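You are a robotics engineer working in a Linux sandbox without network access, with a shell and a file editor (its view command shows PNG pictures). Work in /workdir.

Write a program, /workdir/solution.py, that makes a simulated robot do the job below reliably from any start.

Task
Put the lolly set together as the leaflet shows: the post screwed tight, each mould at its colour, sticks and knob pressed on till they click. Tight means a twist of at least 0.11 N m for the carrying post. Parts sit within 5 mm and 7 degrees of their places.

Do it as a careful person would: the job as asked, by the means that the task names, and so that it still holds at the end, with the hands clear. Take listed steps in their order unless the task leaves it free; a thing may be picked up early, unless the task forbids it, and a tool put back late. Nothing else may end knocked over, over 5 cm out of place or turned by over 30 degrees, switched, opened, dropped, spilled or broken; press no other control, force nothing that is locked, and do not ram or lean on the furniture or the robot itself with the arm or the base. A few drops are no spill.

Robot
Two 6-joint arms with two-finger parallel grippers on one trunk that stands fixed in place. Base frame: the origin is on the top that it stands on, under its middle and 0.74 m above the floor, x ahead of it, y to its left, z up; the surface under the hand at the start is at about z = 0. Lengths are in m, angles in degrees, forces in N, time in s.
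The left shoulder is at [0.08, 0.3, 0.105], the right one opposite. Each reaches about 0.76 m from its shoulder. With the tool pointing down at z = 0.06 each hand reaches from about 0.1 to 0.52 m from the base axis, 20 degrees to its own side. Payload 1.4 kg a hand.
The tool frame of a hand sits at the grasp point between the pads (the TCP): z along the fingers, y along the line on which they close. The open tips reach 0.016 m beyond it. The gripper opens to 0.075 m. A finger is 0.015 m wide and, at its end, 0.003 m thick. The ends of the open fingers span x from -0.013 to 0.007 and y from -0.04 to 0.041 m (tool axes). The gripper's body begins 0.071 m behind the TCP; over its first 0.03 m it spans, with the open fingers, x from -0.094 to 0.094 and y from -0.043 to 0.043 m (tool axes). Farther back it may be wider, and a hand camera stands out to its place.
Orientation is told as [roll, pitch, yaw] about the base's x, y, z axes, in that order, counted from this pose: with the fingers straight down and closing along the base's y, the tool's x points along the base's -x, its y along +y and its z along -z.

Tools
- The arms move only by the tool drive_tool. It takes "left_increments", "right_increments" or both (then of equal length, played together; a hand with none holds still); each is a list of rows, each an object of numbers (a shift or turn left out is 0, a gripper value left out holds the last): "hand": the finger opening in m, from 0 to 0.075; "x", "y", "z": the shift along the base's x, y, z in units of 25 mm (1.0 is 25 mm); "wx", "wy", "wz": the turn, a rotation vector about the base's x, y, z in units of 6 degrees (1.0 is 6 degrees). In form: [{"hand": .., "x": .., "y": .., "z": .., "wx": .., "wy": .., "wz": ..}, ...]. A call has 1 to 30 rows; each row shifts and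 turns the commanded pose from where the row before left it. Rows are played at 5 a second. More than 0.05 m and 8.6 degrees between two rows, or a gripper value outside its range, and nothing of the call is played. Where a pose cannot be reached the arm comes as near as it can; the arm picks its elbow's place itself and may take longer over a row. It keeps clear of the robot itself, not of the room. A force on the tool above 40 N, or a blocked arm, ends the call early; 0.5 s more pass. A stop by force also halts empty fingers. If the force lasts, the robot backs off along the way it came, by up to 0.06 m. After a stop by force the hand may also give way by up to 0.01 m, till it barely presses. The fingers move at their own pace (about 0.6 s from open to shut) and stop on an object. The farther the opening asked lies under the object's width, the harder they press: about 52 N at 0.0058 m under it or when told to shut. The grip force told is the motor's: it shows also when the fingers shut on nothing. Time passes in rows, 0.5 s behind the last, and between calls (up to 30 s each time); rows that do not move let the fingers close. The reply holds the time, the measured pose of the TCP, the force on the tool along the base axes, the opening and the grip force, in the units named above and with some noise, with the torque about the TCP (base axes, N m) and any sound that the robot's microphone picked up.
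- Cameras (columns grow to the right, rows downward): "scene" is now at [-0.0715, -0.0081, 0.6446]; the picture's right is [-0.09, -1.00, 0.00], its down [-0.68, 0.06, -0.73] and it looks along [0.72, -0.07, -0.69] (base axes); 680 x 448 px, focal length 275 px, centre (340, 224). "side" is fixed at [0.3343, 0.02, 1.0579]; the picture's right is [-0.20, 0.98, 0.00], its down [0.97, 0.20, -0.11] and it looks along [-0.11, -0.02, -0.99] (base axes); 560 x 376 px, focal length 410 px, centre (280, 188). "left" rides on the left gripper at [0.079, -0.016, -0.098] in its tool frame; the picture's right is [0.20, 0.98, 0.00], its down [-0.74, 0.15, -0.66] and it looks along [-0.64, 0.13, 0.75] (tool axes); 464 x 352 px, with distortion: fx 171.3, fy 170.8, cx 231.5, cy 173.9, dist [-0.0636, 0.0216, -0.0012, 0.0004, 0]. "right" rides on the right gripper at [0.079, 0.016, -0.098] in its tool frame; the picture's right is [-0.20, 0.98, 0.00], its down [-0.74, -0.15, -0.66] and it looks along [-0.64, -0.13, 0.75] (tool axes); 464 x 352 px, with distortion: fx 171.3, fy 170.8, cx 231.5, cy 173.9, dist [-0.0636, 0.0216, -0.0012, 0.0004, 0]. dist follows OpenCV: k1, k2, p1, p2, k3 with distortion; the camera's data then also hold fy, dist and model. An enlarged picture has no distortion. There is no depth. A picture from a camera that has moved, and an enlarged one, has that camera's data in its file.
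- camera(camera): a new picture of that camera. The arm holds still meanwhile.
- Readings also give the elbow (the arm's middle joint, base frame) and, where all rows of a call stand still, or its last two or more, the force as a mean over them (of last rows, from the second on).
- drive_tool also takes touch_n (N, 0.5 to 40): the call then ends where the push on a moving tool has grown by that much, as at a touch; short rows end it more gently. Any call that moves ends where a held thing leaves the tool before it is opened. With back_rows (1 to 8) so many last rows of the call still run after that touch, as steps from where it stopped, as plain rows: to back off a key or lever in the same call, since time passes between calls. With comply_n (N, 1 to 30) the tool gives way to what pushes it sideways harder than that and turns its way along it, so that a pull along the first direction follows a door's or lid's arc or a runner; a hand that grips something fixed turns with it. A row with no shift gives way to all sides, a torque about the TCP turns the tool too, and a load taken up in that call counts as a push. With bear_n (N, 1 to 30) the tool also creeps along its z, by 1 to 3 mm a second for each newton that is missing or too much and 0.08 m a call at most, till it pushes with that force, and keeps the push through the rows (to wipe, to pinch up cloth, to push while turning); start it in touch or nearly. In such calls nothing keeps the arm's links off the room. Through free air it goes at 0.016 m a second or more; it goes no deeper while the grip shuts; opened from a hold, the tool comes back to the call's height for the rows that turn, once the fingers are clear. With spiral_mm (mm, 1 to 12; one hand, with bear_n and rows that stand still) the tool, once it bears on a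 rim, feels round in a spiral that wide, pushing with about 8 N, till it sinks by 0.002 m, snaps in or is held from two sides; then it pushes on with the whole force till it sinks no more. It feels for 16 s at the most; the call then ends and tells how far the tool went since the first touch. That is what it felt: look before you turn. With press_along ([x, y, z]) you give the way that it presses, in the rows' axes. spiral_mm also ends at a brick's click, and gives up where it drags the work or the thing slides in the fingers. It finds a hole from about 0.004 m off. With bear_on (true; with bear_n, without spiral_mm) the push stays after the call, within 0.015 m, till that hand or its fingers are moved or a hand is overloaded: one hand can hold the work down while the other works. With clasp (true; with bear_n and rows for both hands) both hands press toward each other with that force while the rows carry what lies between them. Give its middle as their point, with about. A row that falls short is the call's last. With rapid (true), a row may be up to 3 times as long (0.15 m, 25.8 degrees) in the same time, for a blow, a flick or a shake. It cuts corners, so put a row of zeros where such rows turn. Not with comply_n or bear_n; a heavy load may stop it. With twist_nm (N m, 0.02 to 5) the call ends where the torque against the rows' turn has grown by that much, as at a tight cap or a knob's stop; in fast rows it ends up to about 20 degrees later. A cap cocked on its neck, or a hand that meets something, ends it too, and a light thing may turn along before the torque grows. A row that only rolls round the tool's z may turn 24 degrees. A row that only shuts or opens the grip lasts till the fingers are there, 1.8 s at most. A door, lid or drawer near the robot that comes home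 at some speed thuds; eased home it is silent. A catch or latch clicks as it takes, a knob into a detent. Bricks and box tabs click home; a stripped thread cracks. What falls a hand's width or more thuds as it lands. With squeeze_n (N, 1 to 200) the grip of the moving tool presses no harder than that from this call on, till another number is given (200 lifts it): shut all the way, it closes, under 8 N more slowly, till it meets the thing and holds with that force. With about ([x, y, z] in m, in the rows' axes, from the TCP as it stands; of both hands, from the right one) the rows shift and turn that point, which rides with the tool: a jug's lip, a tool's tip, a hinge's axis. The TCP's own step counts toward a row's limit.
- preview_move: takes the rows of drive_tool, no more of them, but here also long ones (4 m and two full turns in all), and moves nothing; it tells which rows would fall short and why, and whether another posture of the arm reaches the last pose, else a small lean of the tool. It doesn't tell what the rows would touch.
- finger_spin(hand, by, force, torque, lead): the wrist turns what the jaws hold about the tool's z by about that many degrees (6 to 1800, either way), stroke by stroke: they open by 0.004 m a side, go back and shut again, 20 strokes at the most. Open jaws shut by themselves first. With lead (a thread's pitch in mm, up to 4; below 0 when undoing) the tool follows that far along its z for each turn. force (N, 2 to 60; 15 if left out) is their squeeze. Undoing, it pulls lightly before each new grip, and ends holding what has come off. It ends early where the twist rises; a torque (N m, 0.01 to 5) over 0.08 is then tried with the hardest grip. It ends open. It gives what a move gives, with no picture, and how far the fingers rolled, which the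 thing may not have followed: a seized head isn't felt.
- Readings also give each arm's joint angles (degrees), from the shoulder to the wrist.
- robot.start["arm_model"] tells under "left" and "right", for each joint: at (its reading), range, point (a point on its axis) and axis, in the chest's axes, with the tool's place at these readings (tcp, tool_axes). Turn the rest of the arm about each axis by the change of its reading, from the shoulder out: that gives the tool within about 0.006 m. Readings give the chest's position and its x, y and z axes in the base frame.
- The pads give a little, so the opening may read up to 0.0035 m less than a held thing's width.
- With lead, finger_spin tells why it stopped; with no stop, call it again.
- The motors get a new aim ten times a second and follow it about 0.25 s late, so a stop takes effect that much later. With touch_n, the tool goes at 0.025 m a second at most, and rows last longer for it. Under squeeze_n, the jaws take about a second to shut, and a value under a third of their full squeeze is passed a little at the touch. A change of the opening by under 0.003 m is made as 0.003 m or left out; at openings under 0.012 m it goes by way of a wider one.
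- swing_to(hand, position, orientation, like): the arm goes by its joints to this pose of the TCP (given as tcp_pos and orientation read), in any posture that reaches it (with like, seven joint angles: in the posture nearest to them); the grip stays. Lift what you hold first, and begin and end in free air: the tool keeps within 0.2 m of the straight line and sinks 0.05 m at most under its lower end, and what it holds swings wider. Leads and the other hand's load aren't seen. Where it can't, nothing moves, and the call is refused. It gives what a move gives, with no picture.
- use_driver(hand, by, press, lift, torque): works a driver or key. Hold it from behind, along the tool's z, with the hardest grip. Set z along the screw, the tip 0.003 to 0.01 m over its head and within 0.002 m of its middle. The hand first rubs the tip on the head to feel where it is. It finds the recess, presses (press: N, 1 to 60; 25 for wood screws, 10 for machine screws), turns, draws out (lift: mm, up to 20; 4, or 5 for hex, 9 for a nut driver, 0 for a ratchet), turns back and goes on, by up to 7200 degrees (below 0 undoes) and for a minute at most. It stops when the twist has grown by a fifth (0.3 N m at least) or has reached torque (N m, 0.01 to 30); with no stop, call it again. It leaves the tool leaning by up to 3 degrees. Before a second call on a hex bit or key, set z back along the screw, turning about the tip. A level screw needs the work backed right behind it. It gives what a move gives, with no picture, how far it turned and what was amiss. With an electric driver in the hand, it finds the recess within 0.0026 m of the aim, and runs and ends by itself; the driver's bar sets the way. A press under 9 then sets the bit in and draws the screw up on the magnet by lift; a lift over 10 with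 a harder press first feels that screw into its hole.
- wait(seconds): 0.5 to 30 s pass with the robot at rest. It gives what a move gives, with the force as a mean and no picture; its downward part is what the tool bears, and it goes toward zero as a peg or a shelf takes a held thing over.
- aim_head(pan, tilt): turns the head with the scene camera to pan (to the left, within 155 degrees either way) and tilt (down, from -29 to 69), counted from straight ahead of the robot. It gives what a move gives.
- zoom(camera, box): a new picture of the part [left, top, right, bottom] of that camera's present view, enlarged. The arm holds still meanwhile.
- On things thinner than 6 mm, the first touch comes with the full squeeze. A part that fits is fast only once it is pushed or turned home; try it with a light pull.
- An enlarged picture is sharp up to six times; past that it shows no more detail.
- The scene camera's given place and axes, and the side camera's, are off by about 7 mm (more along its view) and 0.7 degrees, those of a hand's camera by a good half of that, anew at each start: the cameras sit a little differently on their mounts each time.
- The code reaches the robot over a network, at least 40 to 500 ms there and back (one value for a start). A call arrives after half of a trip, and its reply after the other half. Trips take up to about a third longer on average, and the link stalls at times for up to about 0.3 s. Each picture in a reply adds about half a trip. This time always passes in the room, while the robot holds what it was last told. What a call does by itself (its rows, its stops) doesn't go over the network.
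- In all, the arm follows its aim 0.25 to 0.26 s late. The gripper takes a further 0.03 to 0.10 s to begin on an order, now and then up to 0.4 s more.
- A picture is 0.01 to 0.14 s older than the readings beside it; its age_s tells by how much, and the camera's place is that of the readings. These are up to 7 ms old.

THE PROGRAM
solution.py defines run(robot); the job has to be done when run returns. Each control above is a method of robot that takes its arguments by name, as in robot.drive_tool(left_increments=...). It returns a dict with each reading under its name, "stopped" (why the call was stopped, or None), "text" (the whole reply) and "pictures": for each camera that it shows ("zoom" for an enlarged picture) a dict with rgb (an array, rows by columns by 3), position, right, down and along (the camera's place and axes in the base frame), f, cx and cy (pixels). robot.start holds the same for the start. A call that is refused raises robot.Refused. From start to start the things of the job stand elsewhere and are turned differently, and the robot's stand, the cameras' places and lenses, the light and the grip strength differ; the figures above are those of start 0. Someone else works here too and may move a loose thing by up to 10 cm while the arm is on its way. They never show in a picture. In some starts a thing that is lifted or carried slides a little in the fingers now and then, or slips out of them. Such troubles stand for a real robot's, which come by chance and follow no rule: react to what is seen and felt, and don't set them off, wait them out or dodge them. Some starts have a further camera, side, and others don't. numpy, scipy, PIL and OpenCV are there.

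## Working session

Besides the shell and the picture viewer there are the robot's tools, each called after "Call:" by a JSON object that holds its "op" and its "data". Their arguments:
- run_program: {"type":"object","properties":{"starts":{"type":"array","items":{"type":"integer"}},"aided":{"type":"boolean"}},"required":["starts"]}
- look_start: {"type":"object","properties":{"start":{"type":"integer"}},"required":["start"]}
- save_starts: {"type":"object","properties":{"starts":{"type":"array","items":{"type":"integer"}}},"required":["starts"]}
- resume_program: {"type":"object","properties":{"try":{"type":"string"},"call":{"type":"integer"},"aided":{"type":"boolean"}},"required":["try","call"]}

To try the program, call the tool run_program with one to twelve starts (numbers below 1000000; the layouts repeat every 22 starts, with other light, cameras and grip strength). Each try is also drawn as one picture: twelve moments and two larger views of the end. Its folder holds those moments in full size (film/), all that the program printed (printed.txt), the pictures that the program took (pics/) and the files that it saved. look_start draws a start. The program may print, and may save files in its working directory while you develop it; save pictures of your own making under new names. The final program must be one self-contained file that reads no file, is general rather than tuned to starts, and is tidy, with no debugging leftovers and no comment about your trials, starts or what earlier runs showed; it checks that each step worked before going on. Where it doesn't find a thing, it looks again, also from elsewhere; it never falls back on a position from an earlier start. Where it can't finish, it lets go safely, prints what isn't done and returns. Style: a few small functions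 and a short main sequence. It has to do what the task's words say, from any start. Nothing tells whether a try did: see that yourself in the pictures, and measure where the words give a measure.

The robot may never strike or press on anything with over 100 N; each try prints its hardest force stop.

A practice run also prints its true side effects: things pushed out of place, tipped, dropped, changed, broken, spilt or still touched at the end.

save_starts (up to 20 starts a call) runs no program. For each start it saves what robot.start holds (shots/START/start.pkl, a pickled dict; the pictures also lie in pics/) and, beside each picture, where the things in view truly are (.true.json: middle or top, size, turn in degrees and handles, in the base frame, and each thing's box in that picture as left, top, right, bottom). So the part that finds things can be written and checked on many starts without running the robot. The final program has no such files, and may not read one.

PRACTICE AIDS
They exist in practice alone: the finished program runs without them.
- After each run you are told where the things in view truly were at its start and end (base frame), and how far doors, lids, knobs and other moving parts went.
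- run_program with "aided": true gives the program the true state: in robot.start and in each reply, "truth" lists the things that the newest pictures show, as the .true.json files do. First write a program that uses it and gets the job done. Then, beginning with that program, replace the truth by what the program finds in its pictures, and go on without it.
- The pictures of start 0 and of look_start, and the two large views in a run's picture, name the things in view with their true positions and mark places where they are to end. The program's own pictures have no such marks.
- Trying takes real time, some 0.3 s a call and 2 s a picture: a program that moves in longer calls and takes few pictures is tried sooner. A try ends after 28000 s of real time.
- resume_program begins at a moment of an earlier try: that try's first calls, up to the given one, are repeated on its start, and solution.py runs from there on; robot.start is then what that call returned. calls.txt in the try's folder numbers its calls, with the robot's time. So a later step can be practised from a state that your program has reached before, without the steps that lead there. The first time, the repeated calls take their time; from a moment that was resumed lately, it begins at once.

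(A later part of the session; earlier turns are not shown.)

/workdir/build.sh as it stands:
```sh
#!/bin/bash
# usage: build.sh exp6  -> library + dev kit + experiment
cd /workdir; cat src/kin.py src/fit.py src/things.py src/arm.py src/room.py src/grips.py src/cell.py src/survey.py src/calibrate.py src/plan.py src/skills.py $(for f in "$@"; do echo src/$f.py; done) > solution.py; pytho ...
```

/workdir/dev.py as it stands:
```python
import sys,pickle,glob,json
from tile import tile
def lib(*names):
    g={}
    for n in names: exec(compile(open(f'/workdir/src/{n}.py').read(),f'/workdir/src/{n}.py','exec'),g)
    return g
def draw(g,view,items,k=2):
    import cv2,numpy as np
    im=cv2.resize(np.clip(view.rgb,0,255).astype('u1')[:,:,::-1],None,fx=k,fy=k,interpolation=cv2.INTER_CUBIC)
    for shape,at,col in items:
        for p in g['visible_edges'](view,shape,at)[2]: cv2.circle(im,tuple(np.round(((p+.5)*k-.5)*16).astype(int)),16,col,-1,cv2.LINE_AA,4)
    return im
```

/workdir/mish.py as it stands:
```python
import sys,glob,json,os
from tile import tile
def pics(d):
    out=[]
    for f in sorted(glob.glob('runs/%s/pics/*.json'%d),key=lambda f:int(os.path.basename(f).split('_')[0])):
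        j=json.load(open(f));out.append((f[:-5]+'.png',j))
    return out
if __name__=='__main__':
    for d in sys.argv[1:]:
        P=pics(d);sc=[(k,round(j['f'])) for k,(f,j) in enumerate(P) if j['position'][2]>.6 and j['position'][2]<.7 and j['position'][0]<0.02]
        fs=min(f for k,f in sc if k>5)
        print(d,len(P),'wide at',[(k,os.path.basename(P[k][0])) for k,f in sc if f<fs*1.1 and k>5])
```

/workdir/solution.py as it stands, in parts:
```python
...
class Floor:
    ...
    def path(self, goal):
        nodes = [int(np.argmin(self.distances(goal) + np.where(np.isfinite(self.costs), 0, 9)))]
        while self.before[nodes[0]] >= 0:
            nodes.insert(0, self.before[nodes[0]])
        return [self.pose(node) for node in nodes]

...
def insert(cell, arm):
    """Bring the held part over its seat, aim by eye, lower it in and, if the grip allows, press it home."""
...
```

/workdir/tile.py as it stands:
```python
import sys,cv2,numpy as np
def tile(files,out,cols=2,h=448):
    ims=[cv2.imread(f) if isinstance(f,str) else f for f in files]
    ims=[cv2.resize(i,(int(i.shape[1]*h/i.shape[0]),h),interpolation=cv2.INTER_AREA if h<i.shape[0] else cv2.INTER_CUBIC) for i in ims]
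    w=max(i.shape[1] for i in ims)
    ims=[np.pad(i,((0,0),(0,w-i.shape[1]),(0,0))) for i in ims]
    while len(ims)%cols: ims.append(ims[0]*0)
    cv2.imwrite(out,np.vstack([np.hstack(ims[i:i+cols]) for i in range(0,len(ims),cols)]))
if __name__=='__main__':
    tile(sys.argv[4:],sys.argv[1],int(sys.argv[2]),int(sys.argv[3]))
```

```bash
cd /workdir; ./build.sh main; awk 'length>120' solution.py; python -m pyflakes solution.py 2>&1 | head; python mish.py 037_start301 037_start303 037_start299; cat > /tmp/t.py <<'EOF'
import sys;sys.path.insert(0,'/workdir')
from mish import *
import cv2
ims=[]
for d in ('037_start301','037_start303','037_start299'):
    P=pics(d);sc=[(k,round(j['f'])) for k,(f,j) in enumerate(P) if .6<j['position'][2]<.7 and j['position'][0]<0.02]
    fs=min(f for k,f in sc if k>5);W=[k for k,f in sc if f<fs*1.1 and k>12][:-1]
    k=W[-1] if '299' not in d else W[0]
    ims+=[cv2.imread(P[i][0]) for i in range(k-6,k+2)]
tile(ims,'/tmp/m1.png',8,220)
EOF
python /tmp/t.py; (timeout 500 python mock.py 13 | tail -3)
```

```text
python3.13: No module named pyflakes
037_start301 207 wide at [(6, '012_zoom.png'), (9, '015_zoom.png'), (157, '889_zoom.png'), (181, '926_zoom.png'), (206, '1053_zoom.png')]
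037_start303 191 wide at [(6, '012_zoom.png'), (9, '015_zoom.png'), (66, '343_zoom.png'), (136, '743_zoom.png'), (190, '1060_zoom.png')]
037_start299 197 wide at [(6, '012_zoom.png'), (9, '015_zoom.png'), (57, '140_zoom.png'), (125, '660_zoom.png'), (181, '989_zoom.png'), (196, '1085_zoom.png')]
13 cpu 62s sim 1980s calls 706 pp:r20 pp:r20 kk:r25 |(215 -46 y43 t0) kk:r35 ym:l35 om:l50 rm:l20 |(195 14 y178 t0) kk:l40 kk:l30 ys:r20 os:r45 rs:r70 via(413 -44 y-60 t108) rs:l80 rs:l25 |(235 -46 y-152 t0) kk:r30 pm:l15 bm:l50 gm:l30 |(335 -36 y-32 t0) kk:r40 kk:r30 ps:r20 bs:l75 bs:r45 gs:r20 
   The lolly set is put together.
```

View /tmp/m1.png

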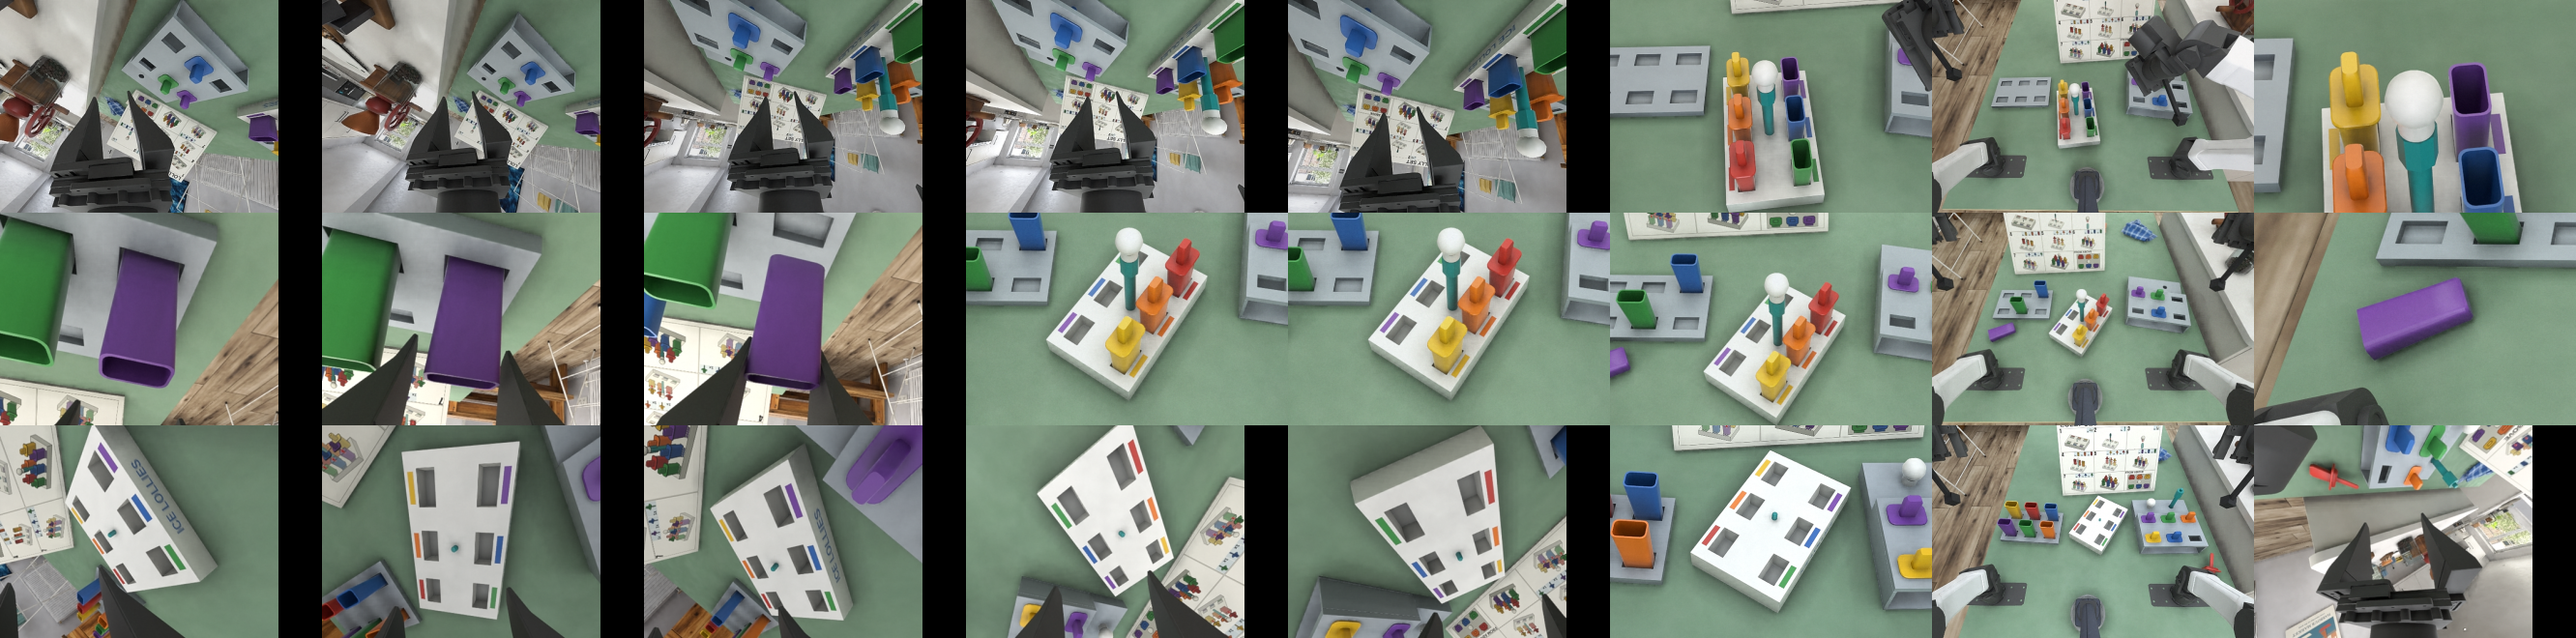

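```bash
cd /workdir; cat > /tmp/t.py <<'EOF'
import sys;sys.path.insert(0,'/workdir')
from mish import *
import cv2
P=pics('037_start301');Q=pics('037_start299')
ims=[cv2.imread(P[i][0]) for i in range(151,163)]+[cv2.imread(Q[i][0]) for i in (9,57,121,122,123,125)]
tile(ims,'/tmp/m1.png',6,280)
EOF
python /tmp/t.py; sed -n 1,400p runs/037_start299/calls.txt | sed -n 130,142p | cut -c1-200
```

```text
130 236.2 s drive_tool
131 236.2 s zoom
132 236.3 s zoom
133 238.7 s drive_tool
134 241.7 s drive_tool
135 244.5 s drive_tool
136 244.5 s zoom
137 244.6 s zoom
138 246.8 s drive_tool
139 250.2 s drive_tool
140 253.0 s drive_tool
141 255.7 s drive_tool
142 258.5 s drive_tool
```

View /tmp/m1.png

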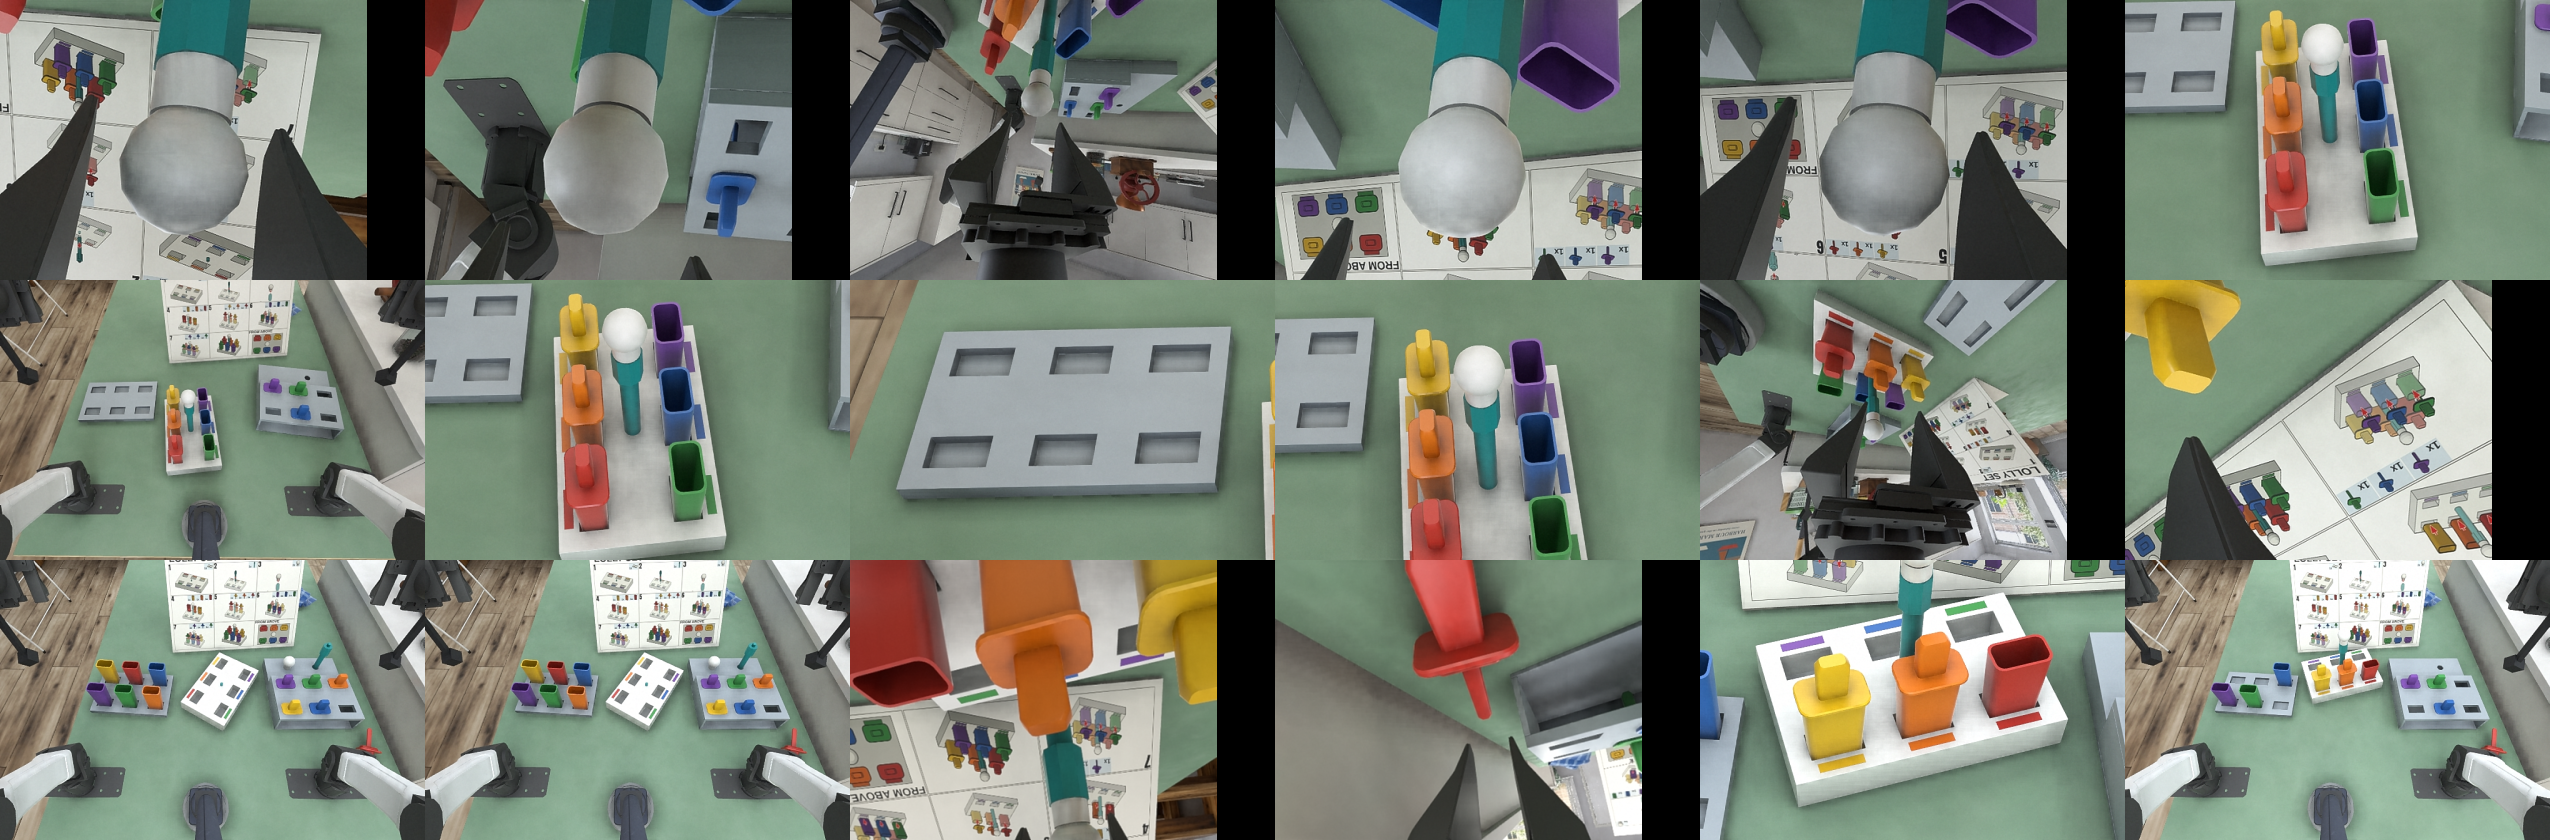

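```bash
cd /workdir; cp solution.py final_v038.txt; rm -rf src_v038; cp -r src src_v038
```

```text
(no output)
```

Call:
{"op": "run_program", "data": {"starts": [302,308,309,310,311,312,313,314,315,316,317,318]}}

```text
start 302: the program ran to its end; ended at 2260 s after 1009 calls; force stops 0; side effects: none; picture: runs/038_start302/film.png
truly, at the start (base frame, m): lolly stand middle [0.334, -0.007, 0.023], turned -148.0 degrees; red lolly mould middle [0.4, 0.245, 0.049], turned -90.0 degrees; orange lolly mould middle [0.32, 0.171, 0.049], turned -90.0 degrees; yellow lolly mould middle [0.4, 0.319, 0.049], turned -90.0 degrees; green lolly mould middle [0.32, 0.245, 0.049], turned -90.0 degrees; blue lolly mould middle [0.4, 0.171, 0.049], turned -90.0 degrees; purple lolly mould middle [0.32, 0.319, 0.049], turned -90.0 degrees; carrying post middle [0.436, -0.308, 0.072], turned -94.0 degrees; ball knob middle [0.442, -0.218, 0.056], turned -94.0 degrees; red lolly stick middle [0.271, -0.326, 0.056], turned -94.0 degrees; orange lolly stick middle [0.351, -0.331, 0.056], turned -94.0 degrees; yellow lolly stick middle [0.282, -0.178, 0.056], turned -94.0 degrees; green lolly stick middle [0.356, -0.258, 0.056], turned -94.0 degrees; blue lolly stick middle [0.277, -0.252, 0.056], turned -94.0 degrees; purple lolly stick middle [0.362, -0.184, 0.056], turned -94.0 degrees; tall drainer middle [0.361, -0.258, 0.032], turned -94.0 degrees
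truly, at the end (base frame, m): lolly stand middle [0.217, 0.021, 0.023], turned -9.0 degrees; red lolly mould middle [0.152, 0.072, 0.05], turned 171.0 degrees; orange lolly mould middle [0.223, 0.061, 0.05], turned 172.0 degrees; yellow lolly mould middle [0.295, 0.049, 0.05], turned 171.0 degrees; green lolly mould middle [0.139, -0.008, 0.05], turned -9.0 degrees; blue lolly mould middle [0.21, -0.019, 0.05], turned -9.0 degrees; purple lolly mould middle [0.281, -0.03, 0.05], turned -9.0 degrees; carrying post middle [0.217, 0.021, 0.102], turned 86.0 degrees; ball knob middle [0.217, 0.021, 0.182], turned 120.0 degrees; red lolly stick middle [0.153, 0.072, 0.086], turned 172.0 degrees; orange lolly stick middle [0.222, 0.061, 0.086], turned 172.0 degrees; yellow lolly stick middle [0.296, 0.049, 0.086], turned 171.0 degrees; green lolly stick middle [0.139, -0.008, 0.086], turned -8.0 degrees; blue lolly stick middle [0.211, -0.019, 0.086], turned -8.0 degrees; purple lolly stick middle [0.282, -0.03, 0.086], turned -8.0 degrees; coffee beans jar middle [0.4, -0.54, 0.22], turned 90.0 degrees
The lolly set is put together.

start 308: the program ran to its end; ended at 2571 s after 1079 calls; force stops 0; side effects: none; picture: runs/038_start308/film.png
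truly, at the start (base frame, m): lolly stand middle [0.37, 0.03, 0.023], turned 174.0 degrees; red lolly mould middle [0.395, 0.245, 0.049], turned -90.0 degrees; orange lolly mould middle [0.315, 0.17, 0.049], turned -90.0 degrees; yellow lolly mould middle [0.394, 0.319, 0.049], turned -90.0 degrees; green lolly mould middle [0.315, 0.244, 0.049], turned -90.0 degrees; blue lolly mould middle [0.395, 0.171, 0.049], turned -90.0 degrees; purple lolly mould middle [0.314, 0.318, 0.049], turned -90.0 degrees; carrying post middle [0.435, -0.34, 0.072], turned -94.0 degrees; ball knob middle [0.442, -0.25, 0.056], turned -94.0 degrees; red lolly stick middle [0.271, -0.357, 0.056], turned -94.0 degrees; orange lolly stick middle [0.351, -0.363, 0.056], turned -94.0 degrees; yellow lolly stick middle [0.295, -0.126, 0.02], turned 118.0 degrees; green lolly stick middle [0.356, -0.289, 0.056], turned -94.0 degrees; blue lolly stick middle [0.276, -0.283, 0.056], turned -94.0 degrees; purple lolly stick middle [0.362, -0.215, 0.056], turned -94.0 degrees; tall drainer middle [0.361, -0.289, 0.032], turned -94.0 degrees
truly, at the end (base frame, m): lolly stand middle [0.335, -0.031, 0.023], turned -41.0 degrees; red lolly mould middle [0.307, 0.047, 0.05], turned 139.0 degrees; orange lolly mould middle [0.361, 0.0, 0.05], turned 139.0 degrees; yellow lolly mould middle [0.416, -0.048, 0.05], turned 139.0 degrees; green lolly mould middle [0.254, -0.015, 0.05], turned 139.0 degrees; blue lolly mould middle [0.308, -0.061, 0.05], turned -41.0 degrees; purple lolly mould middle [0.362, -0.109, 0.05], turned -41.0 degrees; carrying post middle [0.335, -0.031, 0.102], turned 100.0 degrees; ball knob middle [0.335, -0.031, 0.182], turned 111.0 degrees; red lolly stick middle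 [0.306, 0.047, 0.086], turned 139.0 degrees; orange lolly stick middle [0.361, 0.0, 0.086], turned 139.0 degrees; yellow lolly stick middle [0.415, -0.048, 0.086], turned 139.0 degrees; green lolly stick middle [0.254, -0.015, 0.086], turned -42.0 degrees; blue lolly stick middle [0.307, -0.06, 0.086], turned -41.0 degrees; purple lolly stick middle [0.363, -0.109, 0.086], turned -41.0 degrees; coffee beans jar middle [0.4, -0.54, 0.22], turned 90.0 degrees
Looking again, because there is no free way for the right arm
The lolly set is put together.

start 309: the program ran to its end; ended at 2472 s after 1030 calls; force stops 0; side effects: none; picture: runs/038_start309/film.png
truly, at the start (base frame, m): lolly stand middle [0.388, -0.01, 0.023], turned 101.0 degrees; red lolly mould middle [0.401, 0.262, 0.049], turned -94.0 degrees; orange lolly mould middle [0.316, 0.193, 0.049], turned -94.0 degrees; yellow lolly mould middle [0.405, 0.336, 0.049], turned -94.0 degrees; green lolly mould middle [0.321, 0.267, 0.049], turned -94.0 degrees; blue lolly mould middle [0.396, 0.188, 0.049], turned -94.0 degrees; purple lolly mould middle [0.325, 0.341, 0.049], turned -94.0 degrees; carrying post middle [0.439, -0.333, 0.072], turned -91.0 degrees; ball knob middle [0.441, -0.243, 0.056], turned -91.0 degrees; red lolly stick middle [0.276, -0.359, 0.056], turned -91.0 degrees; orange lolly stick middle [0.356, -0.361, 0.056], turned -91.0 degrees; yellow lolly stick middle [0.279, -0.211, 0.056], turned -91.0 degrees; green lolly stick middle [0.357, -0.287, 0.056], turned -91.0 degrees; blue lolly stick middle [0.277, -0.285, 0.056], turned -91.0 degrees; purple lolly stick middle [0.359, -0.213, 0.056], turned -91.0 degrees; tall drainer middle [0.362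, -0.287, 0.032], turned -91.0 degrees
truly, at the end (base frame, m): lolly stand middle [0.302, 0.01, 0.023], turned -39.0 degrees; red lolly mould middle [0.271, 0.086, 0.05], turned 141.0 degrees; orange lolly mould middle [0.328, 0.041, 0.05], turned 141.0 degrees; yellow lolly mould middle [0.383, -0.004, 0.05], turned 141.0 degrees; green lolly mould middle [0.221, 0.024, 0.05], turned -39.0 degrees; blue lolly mould middle [0.277, -0.021, 0.05], turned -39.0 degrees; purple lolly mould middle [0.332, -0.067, 0.05], turned -40.0 degrees; carrying post middle [0.302, 0.01, 0.102], turned -167.0 degrees; ball knob middle [0.302, 0.01, 0.182], turned -172.0 degrees; red lolly stick middle [0.272, 0.086, 0.086], turned 142.0 degrees; orange lolly stick middle [0.327, 0.042, 0.086], turned 141.0 degrees; yellow lolly stick middle [0.383, -0.004, 0.086], turned 141.0 degrees; green lolly stick middle [0.221, 0.024, 0.086], turned -40.0 degrees; blue lolly stick middle [0.277, -0.021, 0.086], turned -39.0 degrees; purple lolly stick middle [0.332, -0.068, 0.086], turned -39.0 degrees; coffee beans jar middle [0.4, -0.54, 0.22], turned 90.0 degrees
Looking again, because the green stick has not stayed in its seat
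Looking again, because the green stick is not where it was
Looking again, because the green stick is not where it was
The lolly set is put together.

start 310: the program ran to its end; ended at 2088 s after 916 calls; force stops 0; side effects: none; picture: runs/038_start310/film.png
truly, at the start (base frame, m): lolly stand middle [0.315, -0.048, 0.023], turned 2.0 degrees; red lolly mould middle [0.389, 0.264, 0.049], turned -91.0 degrees; orange lolly mould middle [0.309, 0.191, 0.049], turned -91.0 degrees; yellow lolly mould middle [0.39, 0.338, 0.049], turned -91.0 degrees; green lolly mould middle [0.309, 0.265, 0.049], turned -91.0 degrees; blue lolly mould middle [0.388, 0.19, 0.049], turned -91.0 degrees; purple lolly mould middle [0.31, 0.339, 0.049], turned -91.0 degrees; carrying post middle [0.436, -0.313, 0.072], turned -97.0 degrees; ball knob middle [0.446, -0.224, 0.056], turned -96.0 degrees; red lolly stick middle [0.273, -0.327, 0.056], turned -96.0 degrees; orange lolly stick middle [0.352, -0.335, 0.056], turned -96.0 degrees; yellow lolly stick middle [0.287, -0.18, 0.056], turned -96.0 degrees; green lolly stick middle [0.359, -0.261, 0.056], turned -96.0 degrees; blue lolly stick middle [0.28, -0.253, 0.056], turned -96.0 degrees; purple lolly stick middle [0.367, -0.187, 0.056], turned -96.0 degrees; tall drainer middle [0.364, -0.262, 0.032], turned -96.0 degrees
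truly, at the end (base frame, m): lolly stand middle [0.246, 0.042, 0.023], turned -28.0 degrees; red lolly mould middle [0.202, 0.112, 0.05], turned 152.0 degrees; orange lolly mould middle [0.265, 0.078, 0.05], turned 152.0 degrees; yellow lolly mould middle [0.329, 0.044, 0.05], turned 152.0 degrees; green lolly mould middle [0.164, 0.04, 0.05], turned 152.0 degrees; blue lolly mould middle [0.228, 0.006, 0.05], turned -28.0 degrees; purple lolly mould middle [0.291, -0.028, 0.05], turned 152.0 degrees; carrying post middle [0.246, 0.042, 0.102], turned -115.0 degrees; ball knob middle [0.246, 0.042, 0.182], turned -34.0 degrees; red lolly stick middle [0.201, 0.112, 0.086], turned 151.0 degrees; orange lolly stick middle [0.264, 0.078, 0.086], turned 153.0 degrees; yellow lolly stick middle [0.328, 0.044, 0.087], turned 153.0 degrees; green lolly stick middle [0.165, 0.04, 0.086], turned -28.0 degrees; blue lolly stick middle [0.228, 0.006, 0.086], turned -27.0 degrees; purple lolly stick middle [0.292, -0.028, 0.086], turned -28.0 degrees; coffee beans jar middle [0.4, -0.54, 0.22], turned 90.0 degrees
The lolly set is put together.

start 311: the program ran to its end; ended at 2360 s after 1001 calls; force stops 0; side effects: none; picture: runs/038_start311/film.png
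truly, at the start (base frame, m): lolly stand middle [0.366, 0.015, 0.023], turned 177.0 degrees; red lolly mould middle [0.392, 0.265, 0.049], turned -94.0 degrees; orange lolly mould middle [0.308, 0.197, 0.049], turned -94.0 degrees; yellow lolly mould middle [0.397, 0.339, 0.049], turned -94.0 degrees; green lolly mould middle [0.312, 0.27, 0.049], turned -94.0 degrees; blue lolly mould middle [0.387, 0.191, 0.049], turned -94.0 degrees; purple lolly mould middle [0.317, 0.344, 0.049], turned -94.0 degrees; carrying post middle [0.45, -0.304, 0.072], turned -88.0 degrees; ball knob middle [0.447, -0.214, 0.056], turned -88.0 degrees; red lolly stick middle [0.246, -0.398, 0.02], turned -11.0 degrees; orange lolly stick middle [0.368, -0.335, 0.056], turned -88.0 degrees; yellow lolly stick middle [0.283, -0.19, 0.056], turned -88.0 degrees; green lolly stick middle [0.365, -0.261, 0.056], turned -88.0 degrees; blue lolly stick middle [0.285, -0.264, 0.056], turned -88.0 degrees; purple lolly stick middle [0.363, -0.187, 0.056], turned -88.0 degrees; tall drainer middle [0.37, -0.261, 0.032], turned -88.0 degrees
truly, at the end (base frame, m): lolly stand middle [0.277, 0.01, 0.023], turned -36.0 degrees; red lolly mould middle [0.242, 0.085, 0.05], turned 144.0 degrees; orange lolly mould middle [0.3, 0.043, 0.05], turned 144.0 degrees; yellow lolly mould middle [0.358, 0.0, 0.05], turned 144.0 degrees; green lolly mould middle [0.195, 0.019, 0.05], turned -36.0 degrees; blue lolly mould middle [0.254, -0.022, 0.05], turned -36.0 degrees; purple lolly mould middle [0.312, -0.066, 0.05], turned -36.0 degrees; carrying post middle [0.277, 0.01, 0.102], turned 99.0 degrees; ball knob middle [0.277, 0.01, 0.182], turned 135.0 degrees; red lolly stick middle [0.243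, 0.084, 0.086], turned 145.0 degrees; orange lolly stick middle [0.3, 0.043, 0.086], turned 144.0 degrees; yellow lolly stick middle [0.357, 0.0, 0.086], turned 144.0 degrees; green lolly stick middle [0.196, 0.018, 0.087], turned -36.0 degrees; blue lolly stick middle [0.254, -0.023, 0.086], turned -37.0 degrees; purple lolly stick middle [0.312, -0.066, 0.086], turned -35.0 degrees; coffee beans jar middle [0.4, -0.54, 0.22], turned 90.0 degrees
truly, parts that move: nutcracker lever turns from 0 (shut) to 87 (open) degrees: -0 at the start, -0 to -0 on the way, -0 at the end
The lolly set is put together.

start 312: the program ran to its end; ended at 2169 s after 976 calls; force stops 0; side effects: none; picture: runs/038_start312/film.png
truly, at the start (base frame, m): lolly stand middle [0.382, 0.003, 0.023], turned -159.0 degrees; red lolly mould middle [0.402, 0.243, 0.049], turned -88.0 degrees; orange lolly mould middle [0.325, 0.166, 0.049], turned -88.0 degrees; yellow lolly mould middle [0.399, 0.317, 0.049], turned -88.0 degrees; green lolly mould middle [0.322, 0.24, 0.049], turned -88.0 degrees; blue lolly mould middle [0.405, 0.169, 0.049], turned -88.0 degrees; purple lolly mould middle [0.276, 0.263, 0.044], turned -87.0 degrees; carrying post middle [0.414, -0.334, 0.072], turned -104.0 degrees; ball knob middle [0.436, -0.247, 0.056], turned -104.0 degrees; red lolly stick middle [0.249, -0.323, 0.056], turned -104.0 degrees; orange lolly stick middle [0.326, -0.342, 0.056], turned -104.0 degrees; yellow lolly stick middle [0.284, -0.179, 0.056], turned -104.0 degrees; green lolly stick middle [0.344, -0.271, 0.056], turned -104.0 degrees; blue lolly stick middle [0.267, -0.251, 0.056], turned -104.0 degrees; purple lolly stick middle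 [0.362, -0.199, 0.056], turned -104.0 degrees; tall drainer middle [0.349, -0.272, 0.032], turned -104.0 degrees
truly, at the end (base frame, m): lolly stand middle [0.24, 0.039, 0.023], turned -28.0 degrees; red lolly mould middle [0.195, 0.109, 0.05], turned 152.0 degrees; orange lolly mould middle [0.259, 0.074, 0.05], turned 152.0 degrees; yellow lolly mould middle [0.322, 0.041, 0.05], turned 152.0 degrees; green lolly mould middle [0.158, 0.036, 0.05], turned -28.0 degrees; blue lolly mould middle [0.222, 0.003, 0.05], turned -28.0 degrees; purple lolly mould middle [0.285, -0.031, 0.05], turned 152.0 degrees; carrying post middle [0.24, 0.039, 0.102], turned 63.0 degrees; ball knob middle [0.24, 0.039, 0.182], turned 34.0 degrees; red lolly stick middle [0.195, 0.109, 0.086], turned 152.0 degrees; orange lolly stick middle [0.259, 0.074, 0.086], turned 152.0 degrees; yellow lolly stick middle [0.322, 0.04, 0.086], turned 152.0 degrees; green lolly stick middle [0.158, 0.036, 0.086], turned -27.0 degrees; blue lolly stick middle [0.222, 0.003, 0.086], turned -28.0 degrees; purple lolly stick middle [0.285, -0.031, 0.086], turned -28.0 degrees; coffee beans jar middle [0.4, -0.54, 0.22], turned 90.0 degrees
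The lolly set is put together.

start 313: the program ran to its end; ended at 2679 s after 1149 calls; force stops 0; side effects: none; picture: runs/038_start313/film.png
truly, at the start (base frame, m): lolly stand middle [0.326, -0.056, 0.023], turned 4.0 degrees; red lolly mould middle [0.346, 0.169, 0.049], turned -92.0 degrees; orange lolly mould middle [0.263, 0.097, 0.049], turned -92.0 degrees; yellow lolly mould middle [0.348, 0.243, 0.049], turned -92.0 degrees; green lolly mould middle [0.266, 0.171, 0.049], turned -92.0 degrees; blue lolly mould middle [0.343, 0.095, 0.049], turned -92.0 degrees; purple lolly mould middle [0.268, 0.245, 0.049], turned -92.0 degrees; carrying post middle [0.398, -0.36, 0.072], turned -90.0 degrees; ball knob middle [0.398, -0.27, 0.056], turned -90.0 degrees; red lolly stick middle [0.149, -0.414, 0.02], turned -118.0 degrees; orange lolly stick middle [0.315, -0.389, 0.056], turned -90.0 degrees; yellow lolly stick middle [0.235, -0.241, 0.056], turned -90.0 degrees; green lolly stick middle [0.315, -0.315, 0.056], turned -90.0 degrees; blue lolly stick middle [0.235, -0.315, 0.056], turned -90.0 degrees; purple lolly stick middle [0.315, -0.241, 0.056], turned -90.0 degrees; tall drainer middle [0.32, -0.315, 0.032], turned -90.0 degrees
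truly, at the end (base frame, m): lolly stand middle [0.357, -0.073, 0.023], turned -42.0 degrees; red lolly mould middle [0.33, 0.005, 0.05], turned 138.0 degrees; orange lolly mould middle [0.384, -0.043, 0.05], turned 138.0 degrees; yellow lolly mould middle [0.438, -0.091, 0.05], turned 139.0 degrees; green lolly mould middle [0.276, -0.056, 0.05], turned -42.0 degrees; blue lolly mould middle [0.33, -0.103, 0.05], turned -41.0 degrees; purple lolly mould middle [0.385, -0.151, 0.05], turned -42.0 degrees; carrying post middle [0.357, -0.073, 0.102], turned -127.0 degrees; ball knob middle [0.357, -0.073, 0.182], turned -67.0 degrees; red lolly stick middle [0.329, 0.005, 0.086], turned -41.0 degrees; orange lolly stick middle [0.383, -0.043, 0.086], turned 139.0 degrees; yellow lolly stick middle [0.438, -0.091, 0.086], turned 139.0 degrees; green lolly stick middle [0.277, -0.056, 0.086], turned -42.0 degrees; blue lolly stick middle [0.33, -0.103, 0.086], turned -39.0 degrees; purple lolly stick middle [0.385, -0.151, 0.086], turned -41.0 degrees; coffee beans jar middle [0.35, -0.59, 0.22], turned 90.0 degrees
Looking again, because the purple mould has slid in the fingers
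The lolly set is put together.

start 314: the program ran to its end; ended at 2265 s after 952 calls; force stops 0; side effects: none; picture: runs/038_start314/film.png
truly, at the start (base frame, m): lolly stand middle [0.387, -0.023, 0.023], turned -10.0 degrees; red lolly mould middle [0.39, 0.264, 0.049], turned -88.0 degrees; orange lolly mould middle [0.313, 0.188, 0.049], turned -88.0 degrees; yellow lolly mould middle [0.388, 0.338, 0.049], turned -88.0 degrees; green lolly mould middle [0.31, 0.262, 0.049], turned -88.0 degrees; blue lolly mould middle [0.393, 0.191, 0.049], turned -88.0 degrees; purple lolly mould middle [0.308, 0.336, 0.049], turned -88.0 degrees; carrying post middle [0.426, -0.331, 0.072], turned -101.0 degrees; ball knob middle [0.444, -0.243, 0.056], turned -101.0 degrees; red lolly stick middle [0.261, -0.327, 0.056], turned -101.0 degrees; orange lolly stick middle [0.339, -0.343, 0.056], turned -101.0 degrees; yellow lolly stick middle [0.29, -0.182, 0.056], turned -101.0 degrees; green lolly stick middle [0.354, -0.27, 0.056], turned -101.0 degrees; blue lolly stick middle [0.275, -0.255, 0.056], turned -101.0 degrees; purple lolly stick middle [0.368, -0.198, 0.056], turned -101.0 degrees; tall drainer middle [0.359, -0.271, 0.032], turned -101.0 degrees
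truly, at the end (base frame, m): lolly stand middle [0.224, 0.057, 0.023], turned -23.0 degrees; red lolly mould middle [0.174, 0.123, 0.05], turned 157.0 degrees; orange lolly mould middle [0.24, 0.094, 0.05], turned 157.0 degrees; yellow lolly mould middle [0.306, 0.067, 0.05], turned 157.0 degrees; green lolly mould middle [0.142, 0.049, 0.05], turned 157.0 degrees; blue lolly mould middle [0.208, 0.021, 0.05], turned -23.0 degrees; purple lolly mould middle [0.275, -0.008, 0.05], turned 157.0 degrees; carrying post middle [0.224, 0.057, 0.102], turned -64.0 degrees; ball knob middle [0.224, 0.057, 0.182], turned -62.0 degrees; red lolly stick middle [0.173, 0.123, 0.086], turned 157.0 degrees; orange lolly stick middle [0.24, 0.094, 0.086], turned 156.0 degrees; yellow lolly stick middle [0.305, 0.067, 0.086], turned 156.0 degrees; green lolly stick middle [0.142, 0.048, 0.086], turned -24.0 degrees; blue lolly stick middle [0.208, 0.02, 0.086], turned -22.0 degrees; purple lolly stick middle [0.275, -0.008, 0.086], turned -24.0 degrees; coffee beans jar middle [0.4, -0.54, 0.22], turned 90.0 degrees
The lolly set is put together.

start 315: the program ran to its end; ended at 2372 s after 1018 calls; force stops 0; side effects: none; picture: runs/038_start315/film.png
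truly, at the start (base frame, m): lolly stand middle [0.311, -0.021, 0.023], turned -175.0 degrees; red lolly mould middle [0.388, 0.226, 0.049], turned -80.0 degrees; orange lolly mould middle [0.322, 0.139, 0.049], turned -80.0 degrees; yellow lolly mould middle [0.374, 0.299, 0.049], turned -80.0 degrees; green lolly mould middle [0.309, 0.212, 0.049], turned -80.0 degrees; blue lolly mould middle [0.401, 0.153, 0.049], turned -80.0 degrees; purple lolly mould middle [0.275, 0.37, 0.044], turned -52.0 degrees; carrying post middle [0.426, -0.329, 0.072], turned -99.0 degrees; ball knob middle [0.44, -0.24, 0.056], turned -99.0 degrees; red lolly stick middle [0.261, -0.334, 0.056], turned -99.0 degrees; orange lolly stick middle [0.34, -0.346, 0.056], turned -99.0 degrees; yellow lolly stick middle [0.283, -0.187, 0.056], turned -99.0 degrees; green lolly stick middle [0.351, -0.272, 0.056], turned -99.0 degrees; blue lolly stick middle [0.272, -0.261, 0.056], turned -99.0 degrees; purple lolly stick middle [0.362, -0.199, 0.056], turned -99.0 degrees; tall drainer middle [0.356, -0.273, 0.032], turned -99.0 degrees
truly, at the end (base frame, m): lolly stand middle [0.237, 0.012, 0.023], turned -27.0 degrees; red lolly mould middle [0.19, 0.081, 0.05], turned 153.0 degrees; orange lolly mould middle [0.255, 0.048, 0.05], turned 153.0 degrees; yellow lolly mould middle [0.319, 0.016, 0.05], turned 153.0 degrees; green lolly mould middle [0.154, 0.009, 0.05], turned -27.0 degrees; blue lolly mould middle [0.218, -0.024, 0.05], turned -27.0 degrees; purple lolly mould middle [0.283, -0.056, 0.05], turned -27.0 degrees; carrying post middle [0.237, 0.012, 0.102], turned 110.0 degrees; ball knob middle [0.237, 0.012, 0.182], turned 138.0 degrees; red lolly stick middle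 [0.19, 0.081, 0.086], turned 153.0 degrees; orange lolly stick middle [0.255, 0.048, 0.086], turned 154.0 degrees; yellow lolly stick middle [0.318, 0.016, 0.086], turned 153.0 degrees; green lolly stick middle [0.154, 0.009, 0.086], turned -27.0 degrees; blue lolly stick middle [0.218, -0.024, 0.086], turned -27.0 degrees; purple lolly stick middle [0.284, -0.056, 0.087], turned -27.0 degrees; coffee beans jar middle [0.4, -0.54, 0.22], turned 90.0 degrees
Looking again, because something is in the stand's way
The lolly set is put together.

start 316: the program ran to its end; ended at 2185 s after 954 calls; force stops 0; side effects: none; picture: runs/038_start316/film.png
truly, at the start (base frame, m): lolly stand middle [0.338, 0.002, 0.023], turned -91.0 degrees; red lolly mould middle [0.4, 0.245, 0.049], turned -90.0 degrees; orange lolly mould middle [0.32, 0.171, 0.049], turned -90.0 degrees; yellow lolly mould middle [0.4, 0.319, 0.049], turned -90.0 degrees; green lolly mould middle [0.32, 0.245, 0.049], turned -90.0 degrees; blue lolly mould middle [0.4, 0.171, 0.049], turned -90.0 degrees; purple lolly mould middle [0.276, 0.365, 0.044], turned 68.0 degrees; carrying post middle [0.427, -0.324, 0.072], turned -100.0 degrees; ball knob middle [0.443, -0.236, 0.056], turned -100.0 degrees; red lolly stick middle [0.262, -0.324, 0.056], turned -100.0 degrees; orange lolly stick middle [0.341, -0.338, 0.056], turned -100.0 degrees; yellow lolly stick middle [0.288, -0.178, 0.056], turned -100.0 degrees; green lolly stick middle [0.354, -0.265, 0.056], turned -100.0 degrees; blue lolly stick middle [0.275, -0.251, 0.056], turned -100.0 degrees; purple lolly stick middle [0.367, -0.192, 0.056], turned -100.0 degrees; tall drainer middle [0.359, -0.266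, 0.032], turned -100.0 degrees
truly, at the end (base frame, m): lolly stand middle [0.268, 0.021, 0.023], turned -42.0 degrees; red lolly mould middle [0.241, 0.099, 0.05], turned 139.0 degrees; orange lolly mould middle [0.295, 0.051, 0.05], turned 138.0 degrees; yellow lolly mould middle [0.349, 0.003, 0.05], turned 138.0 degrees; green lolly mould middle [0.187, 0.04, 0.05], turned -42.0 degrees; blue lolly mould middle [0.242, -0.009, 0.05], turned -42.0 degrees; purple lolly mould middle [0.295, -0.057, 0.05], turned 138.0 degrees; carrying post middle [0.268, 0.021, 0.102], turned 5.0 degrees; ball knob middle [0.268, 0.021, 0.182], turned 11.0 degrees; red lolly stick middle [0.24, 0.1, 0.086], turned 140.0 degrees; orange lolly stick middle [0.294, 0.052, 0.086], turned 139.0 degrees; yellow lolly stick middle [0.349, 0.003, 0.086], turned 139.0 degrees; green lolly stick middle [0.187, 0.039, 0.086], turned -42.0 degrees; blue lolly stick middle [0.242, -0.009, 0.086], turned -41.0 degrees; purple lolly stick middle [0.296, -0.058, 0.087], turned -41.0 degrees; nutcracker lever middle [0.22, -0.584, 0.369], turned to -0.0 degrees (shut 0.0, open 87.0)
truly, parts that move: nutcracker lever turns from 0 (shut) to 87 (open) degrees: -0 at the start, -0 to -0 on the way, -0 at the end
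The lolly set is put together.

start 317: the program ran to its end; ended at 2061 s after 928 calls; force stops 0; side effects: none; picture: runs/038_start317/film.png
truly, at the start (base frame, m): lolly stand middle [0.33, -0.001, 0.023], turned 1.0 degrees; red lolly mould middle [0.389, 0.229, 0.049], turned -92.0 degrees; orange lolly mould middle [0.307, 0.157, 0.049], turned -92.0 degrees; yellow lolly mould middle [0.391, 0.303, 0.049], turned -92.0 degrees; green lolly mould middle [0.309, 0.231, 0.049], turned -92.0 degrees; blue lolly mould middle [0.387, 0.155, 0.049], turned -92.0 degrees; purple lolly mould middle [0.311, 0.305, 0.049], turned -92.0 degrees; carrying post middle [0.442, -0.307, 0.072], turned -94.0 degrees; ball knob middle [0.448, -0.217, 0.056], turned -94.0 degrees; red lolly stick middle [0.277, -0.324, 0.056], turned -94.0 degrees; orange lolly stick middle [0.357, -0.33, 0.056], turned -94.0 degrees; yellow lolly stick middle [0.288, -0.177, 0.056], turned -94.0 degrees; green lolly stick middle [0.362, -0.256, 0.056], turned -94.0 degrees; blue lolly stick middle [0.282, -0.25, 0.056], turned -94.0 degrees; purple lolly stick middle [0.368, -0.182, 0.056], turned -94.0 degrees; tall drainer middle [0.367, -0.257, 0.032], turned -94.0 degrees
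truly, at the end (base frame, m): lolly stand middle [0.245, 0.016, 0.023], turned -38.0 degrees; red lolly mould middle [0.212, 0.092, 0.05], turned 142.0 degrees; orange lolly mould middle [0.27, 0.048, 0.05], turned 142.0 degrees; yellow lolly mould middle [0.326, 0.004, 0.05], turned 142.0 degrees; green lolly mould middle [0.163, 0.028, 0.05], turned -38.0 degrees; blue lolly mould middle [0.221, -0.016, 0.05], turned -37.0 degrees; purple lolly mould middle [0.277, -0.06, 0.05], turned -38.0 degrees; carrying post middle [0.245, 0.016, 0.102], turned -124.0 degrees; ball knob middle [0.245, 0.016, 0.182], turned -62.0 degrees; red lolly stick middle [0.212, 0.093, 0.086], turned 143.0 degrees; orange lolly stick middle [0.27, 0.048, 0.087], turned 143.0 degrees; yellow lolly stick middle [0.326, 0.004, 0.086], turned 142.0 degrees; green lolly stick middle [0.164, 0.027, 0.086], turned -38.0 degrees; blue lolly stick middle [0.221, -0.017, 0.086], turned -37.0 degrees; purple lolly stick middle [0.278, -0.061, 0.086], turned -36.0 degrees; coffee beans jar middle [0.4, -0.54, 0.22], turned 90.0 degrees
The lolly set is put together.

start 318: the program ran to its end; ended at 2431 s after 978 calls; force stops 0; side effects: none; picture: runs/038_start318/film.png
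truly, at the start (base frame, m): lolly stand middle [0.391, 0.044, 0.023], turned 180.0 degrees; red lolly mould middle [0.398, 0.26, 0.049], turned -84.0 degrees; orange lolly mould middle [0.325, 0.178, 0.049], turned -84.0 degrees; yellow lolly mould middle [0.39, 0.333, 0.049], turned -84.0 degrees; green lolly mould middle [0.318, 0.252, 0.049], turned -84.0 degrees; blue lolly mould middle [0.405, 0.186, 0.049], turned -84.0 degrees; purple lolly mould middle [0.311, 0.325, 0.049], turned -84.0 degrees; carrying post middle [0.434, -0.342, 0.072], turned -95.0 degrees; ball knob middle [0.443, -0.253, 0.056], turned -95.0 degrees; red lolly stick middle [0.269, -0.356, 0.056], turned -95.0 degrees; orange lolly stick middle [0.349, -0.364, 0.056], turned -95.0 degrees; yellow lolly stick middle [0.283, -0.209, 0.056], turned -95.0 degrees; green lolly stick middle [0.356, -0.29, 0.056], turned -95.0 degrees; blue lolly stick middle [0.276, -0.283, 0.056], turned -95.0 degrees; purple lolly stick middle [0.363, -0.216, 0.056], turned -95.0 degrees; tall drainer middle [0.361, -0.29, 0.032], turned -95.0 degrees
truly, at the end (base frame, m): lolly stand middle [0.319, -0.022, 0.023], turned -42.0 degrees; red lolly mould middle [0.293, 0.057, 0.05], turned 138.0 degrees; orange lolly mould middle [0.346, 0.009, 0.05], turned 138.0 degrees; yellow lolly mould middle [0.399, -0.04, 0.05], turned 138.0 degrees; green lolly mould middle [0.239, -0.004, 0.05], turned -42.0 degrees; blue lolly mould middle [0.292, -0.052, 0.05], turned -41.0 degrees; purple lolly mould middle [0.345, -0.1, 0.05], turned -42.0 degrees; carrying post middle [0.319, -0.022, 0.102], turned 98.0 degrees; ball knob middle [0.319, -0.022, 0.182], turned 150.0 degrees; red lolly stick middle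 [0.293, 0.057, 0.086], turned 138.0 degrees; orange lolly stick middle [0.346, 0.009, 0.086], turned 138.0 degrees; yellow lolly stick middle [0.398, -0.04, 0.086], turned 138.0 degrees; green lolly stick middle [0.239, -0.004, 0.086], turned -42.0 degrees; blue lolly stick middle [0.292, -0.052, 0.086], turned -42.0 degrees; purple lolly stick middle [0.346, -0.101, 0.086], turned -41.0 degrees; coffee beans jar middle [0.4, -0.54, 0.22], turned 90.0 degrees
The lolly set is put together.
```

```bash
cd /workdir; cmp solution.py final_v038.txt && echo same; ls runs/038_start302; python mish.py 038_start302 038_start308 038_start309 038_start313 038_start315; sed -n 326,348p runs/037_start302/calls.txt
```

```text
same
calls.txt
film
film.png
pics
printed.txt
solution.py
038_start302 186 wide at [(6, '012_zoom.png'), (9, '015_zoom.png'), (185, '1080_zoom.png')]
038_start308 198 wide at [(6, '012_zoom.png'), (9, '015_zoom.png'), (117, '654_zoom.png'), (197, '1153_zoom.png')]
038_start309 190 wide at [(6, '012_zoom.png'), (9, '015_zoom.png'), (172, '1045_zoom.png'), (176, '1057_zoom.png'), (181, '1071_zoom.png'), (189, '1101_zoom.png')]
038_start313 215 wide at [(6, '012_zoom.png'), (9, '015_zoom.png'), (57, '142_zoom.png'), (158, '903_zoom.png'), (213, '1222_zoom.png')]
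038_start315 193 wide at [(6, '012_zoom.png'), (9, '015_zoom.png'), (104, '575_zoom.png'), (192, '1090_zoom.png')]
326 611.9 s zoom
327 613.2 s drive_tool
328 618.4 s drive_tool
329 621.6 s drive_tool
330 621.7 s zoom
331 621.8 s zoom
332 622.0 s zoom
333 623.0 s zoom
334 623.1 s zoom
335 629.5 s drive_tool
336 632.3 s drive_tool
337 632.4 s zoom
338 633.7 s drive_tool
339 638.7 s drive_tool
340 642.4 s drive_tool
341 642.4 s zoom
342 642.6 s zoom
343 642.8 s zoom
344 643.7 s zoom
345 643.9 s zoom
346 656.4 s drive_tool
347 659.2 s drive_tool
348 659.2 s zoom
```

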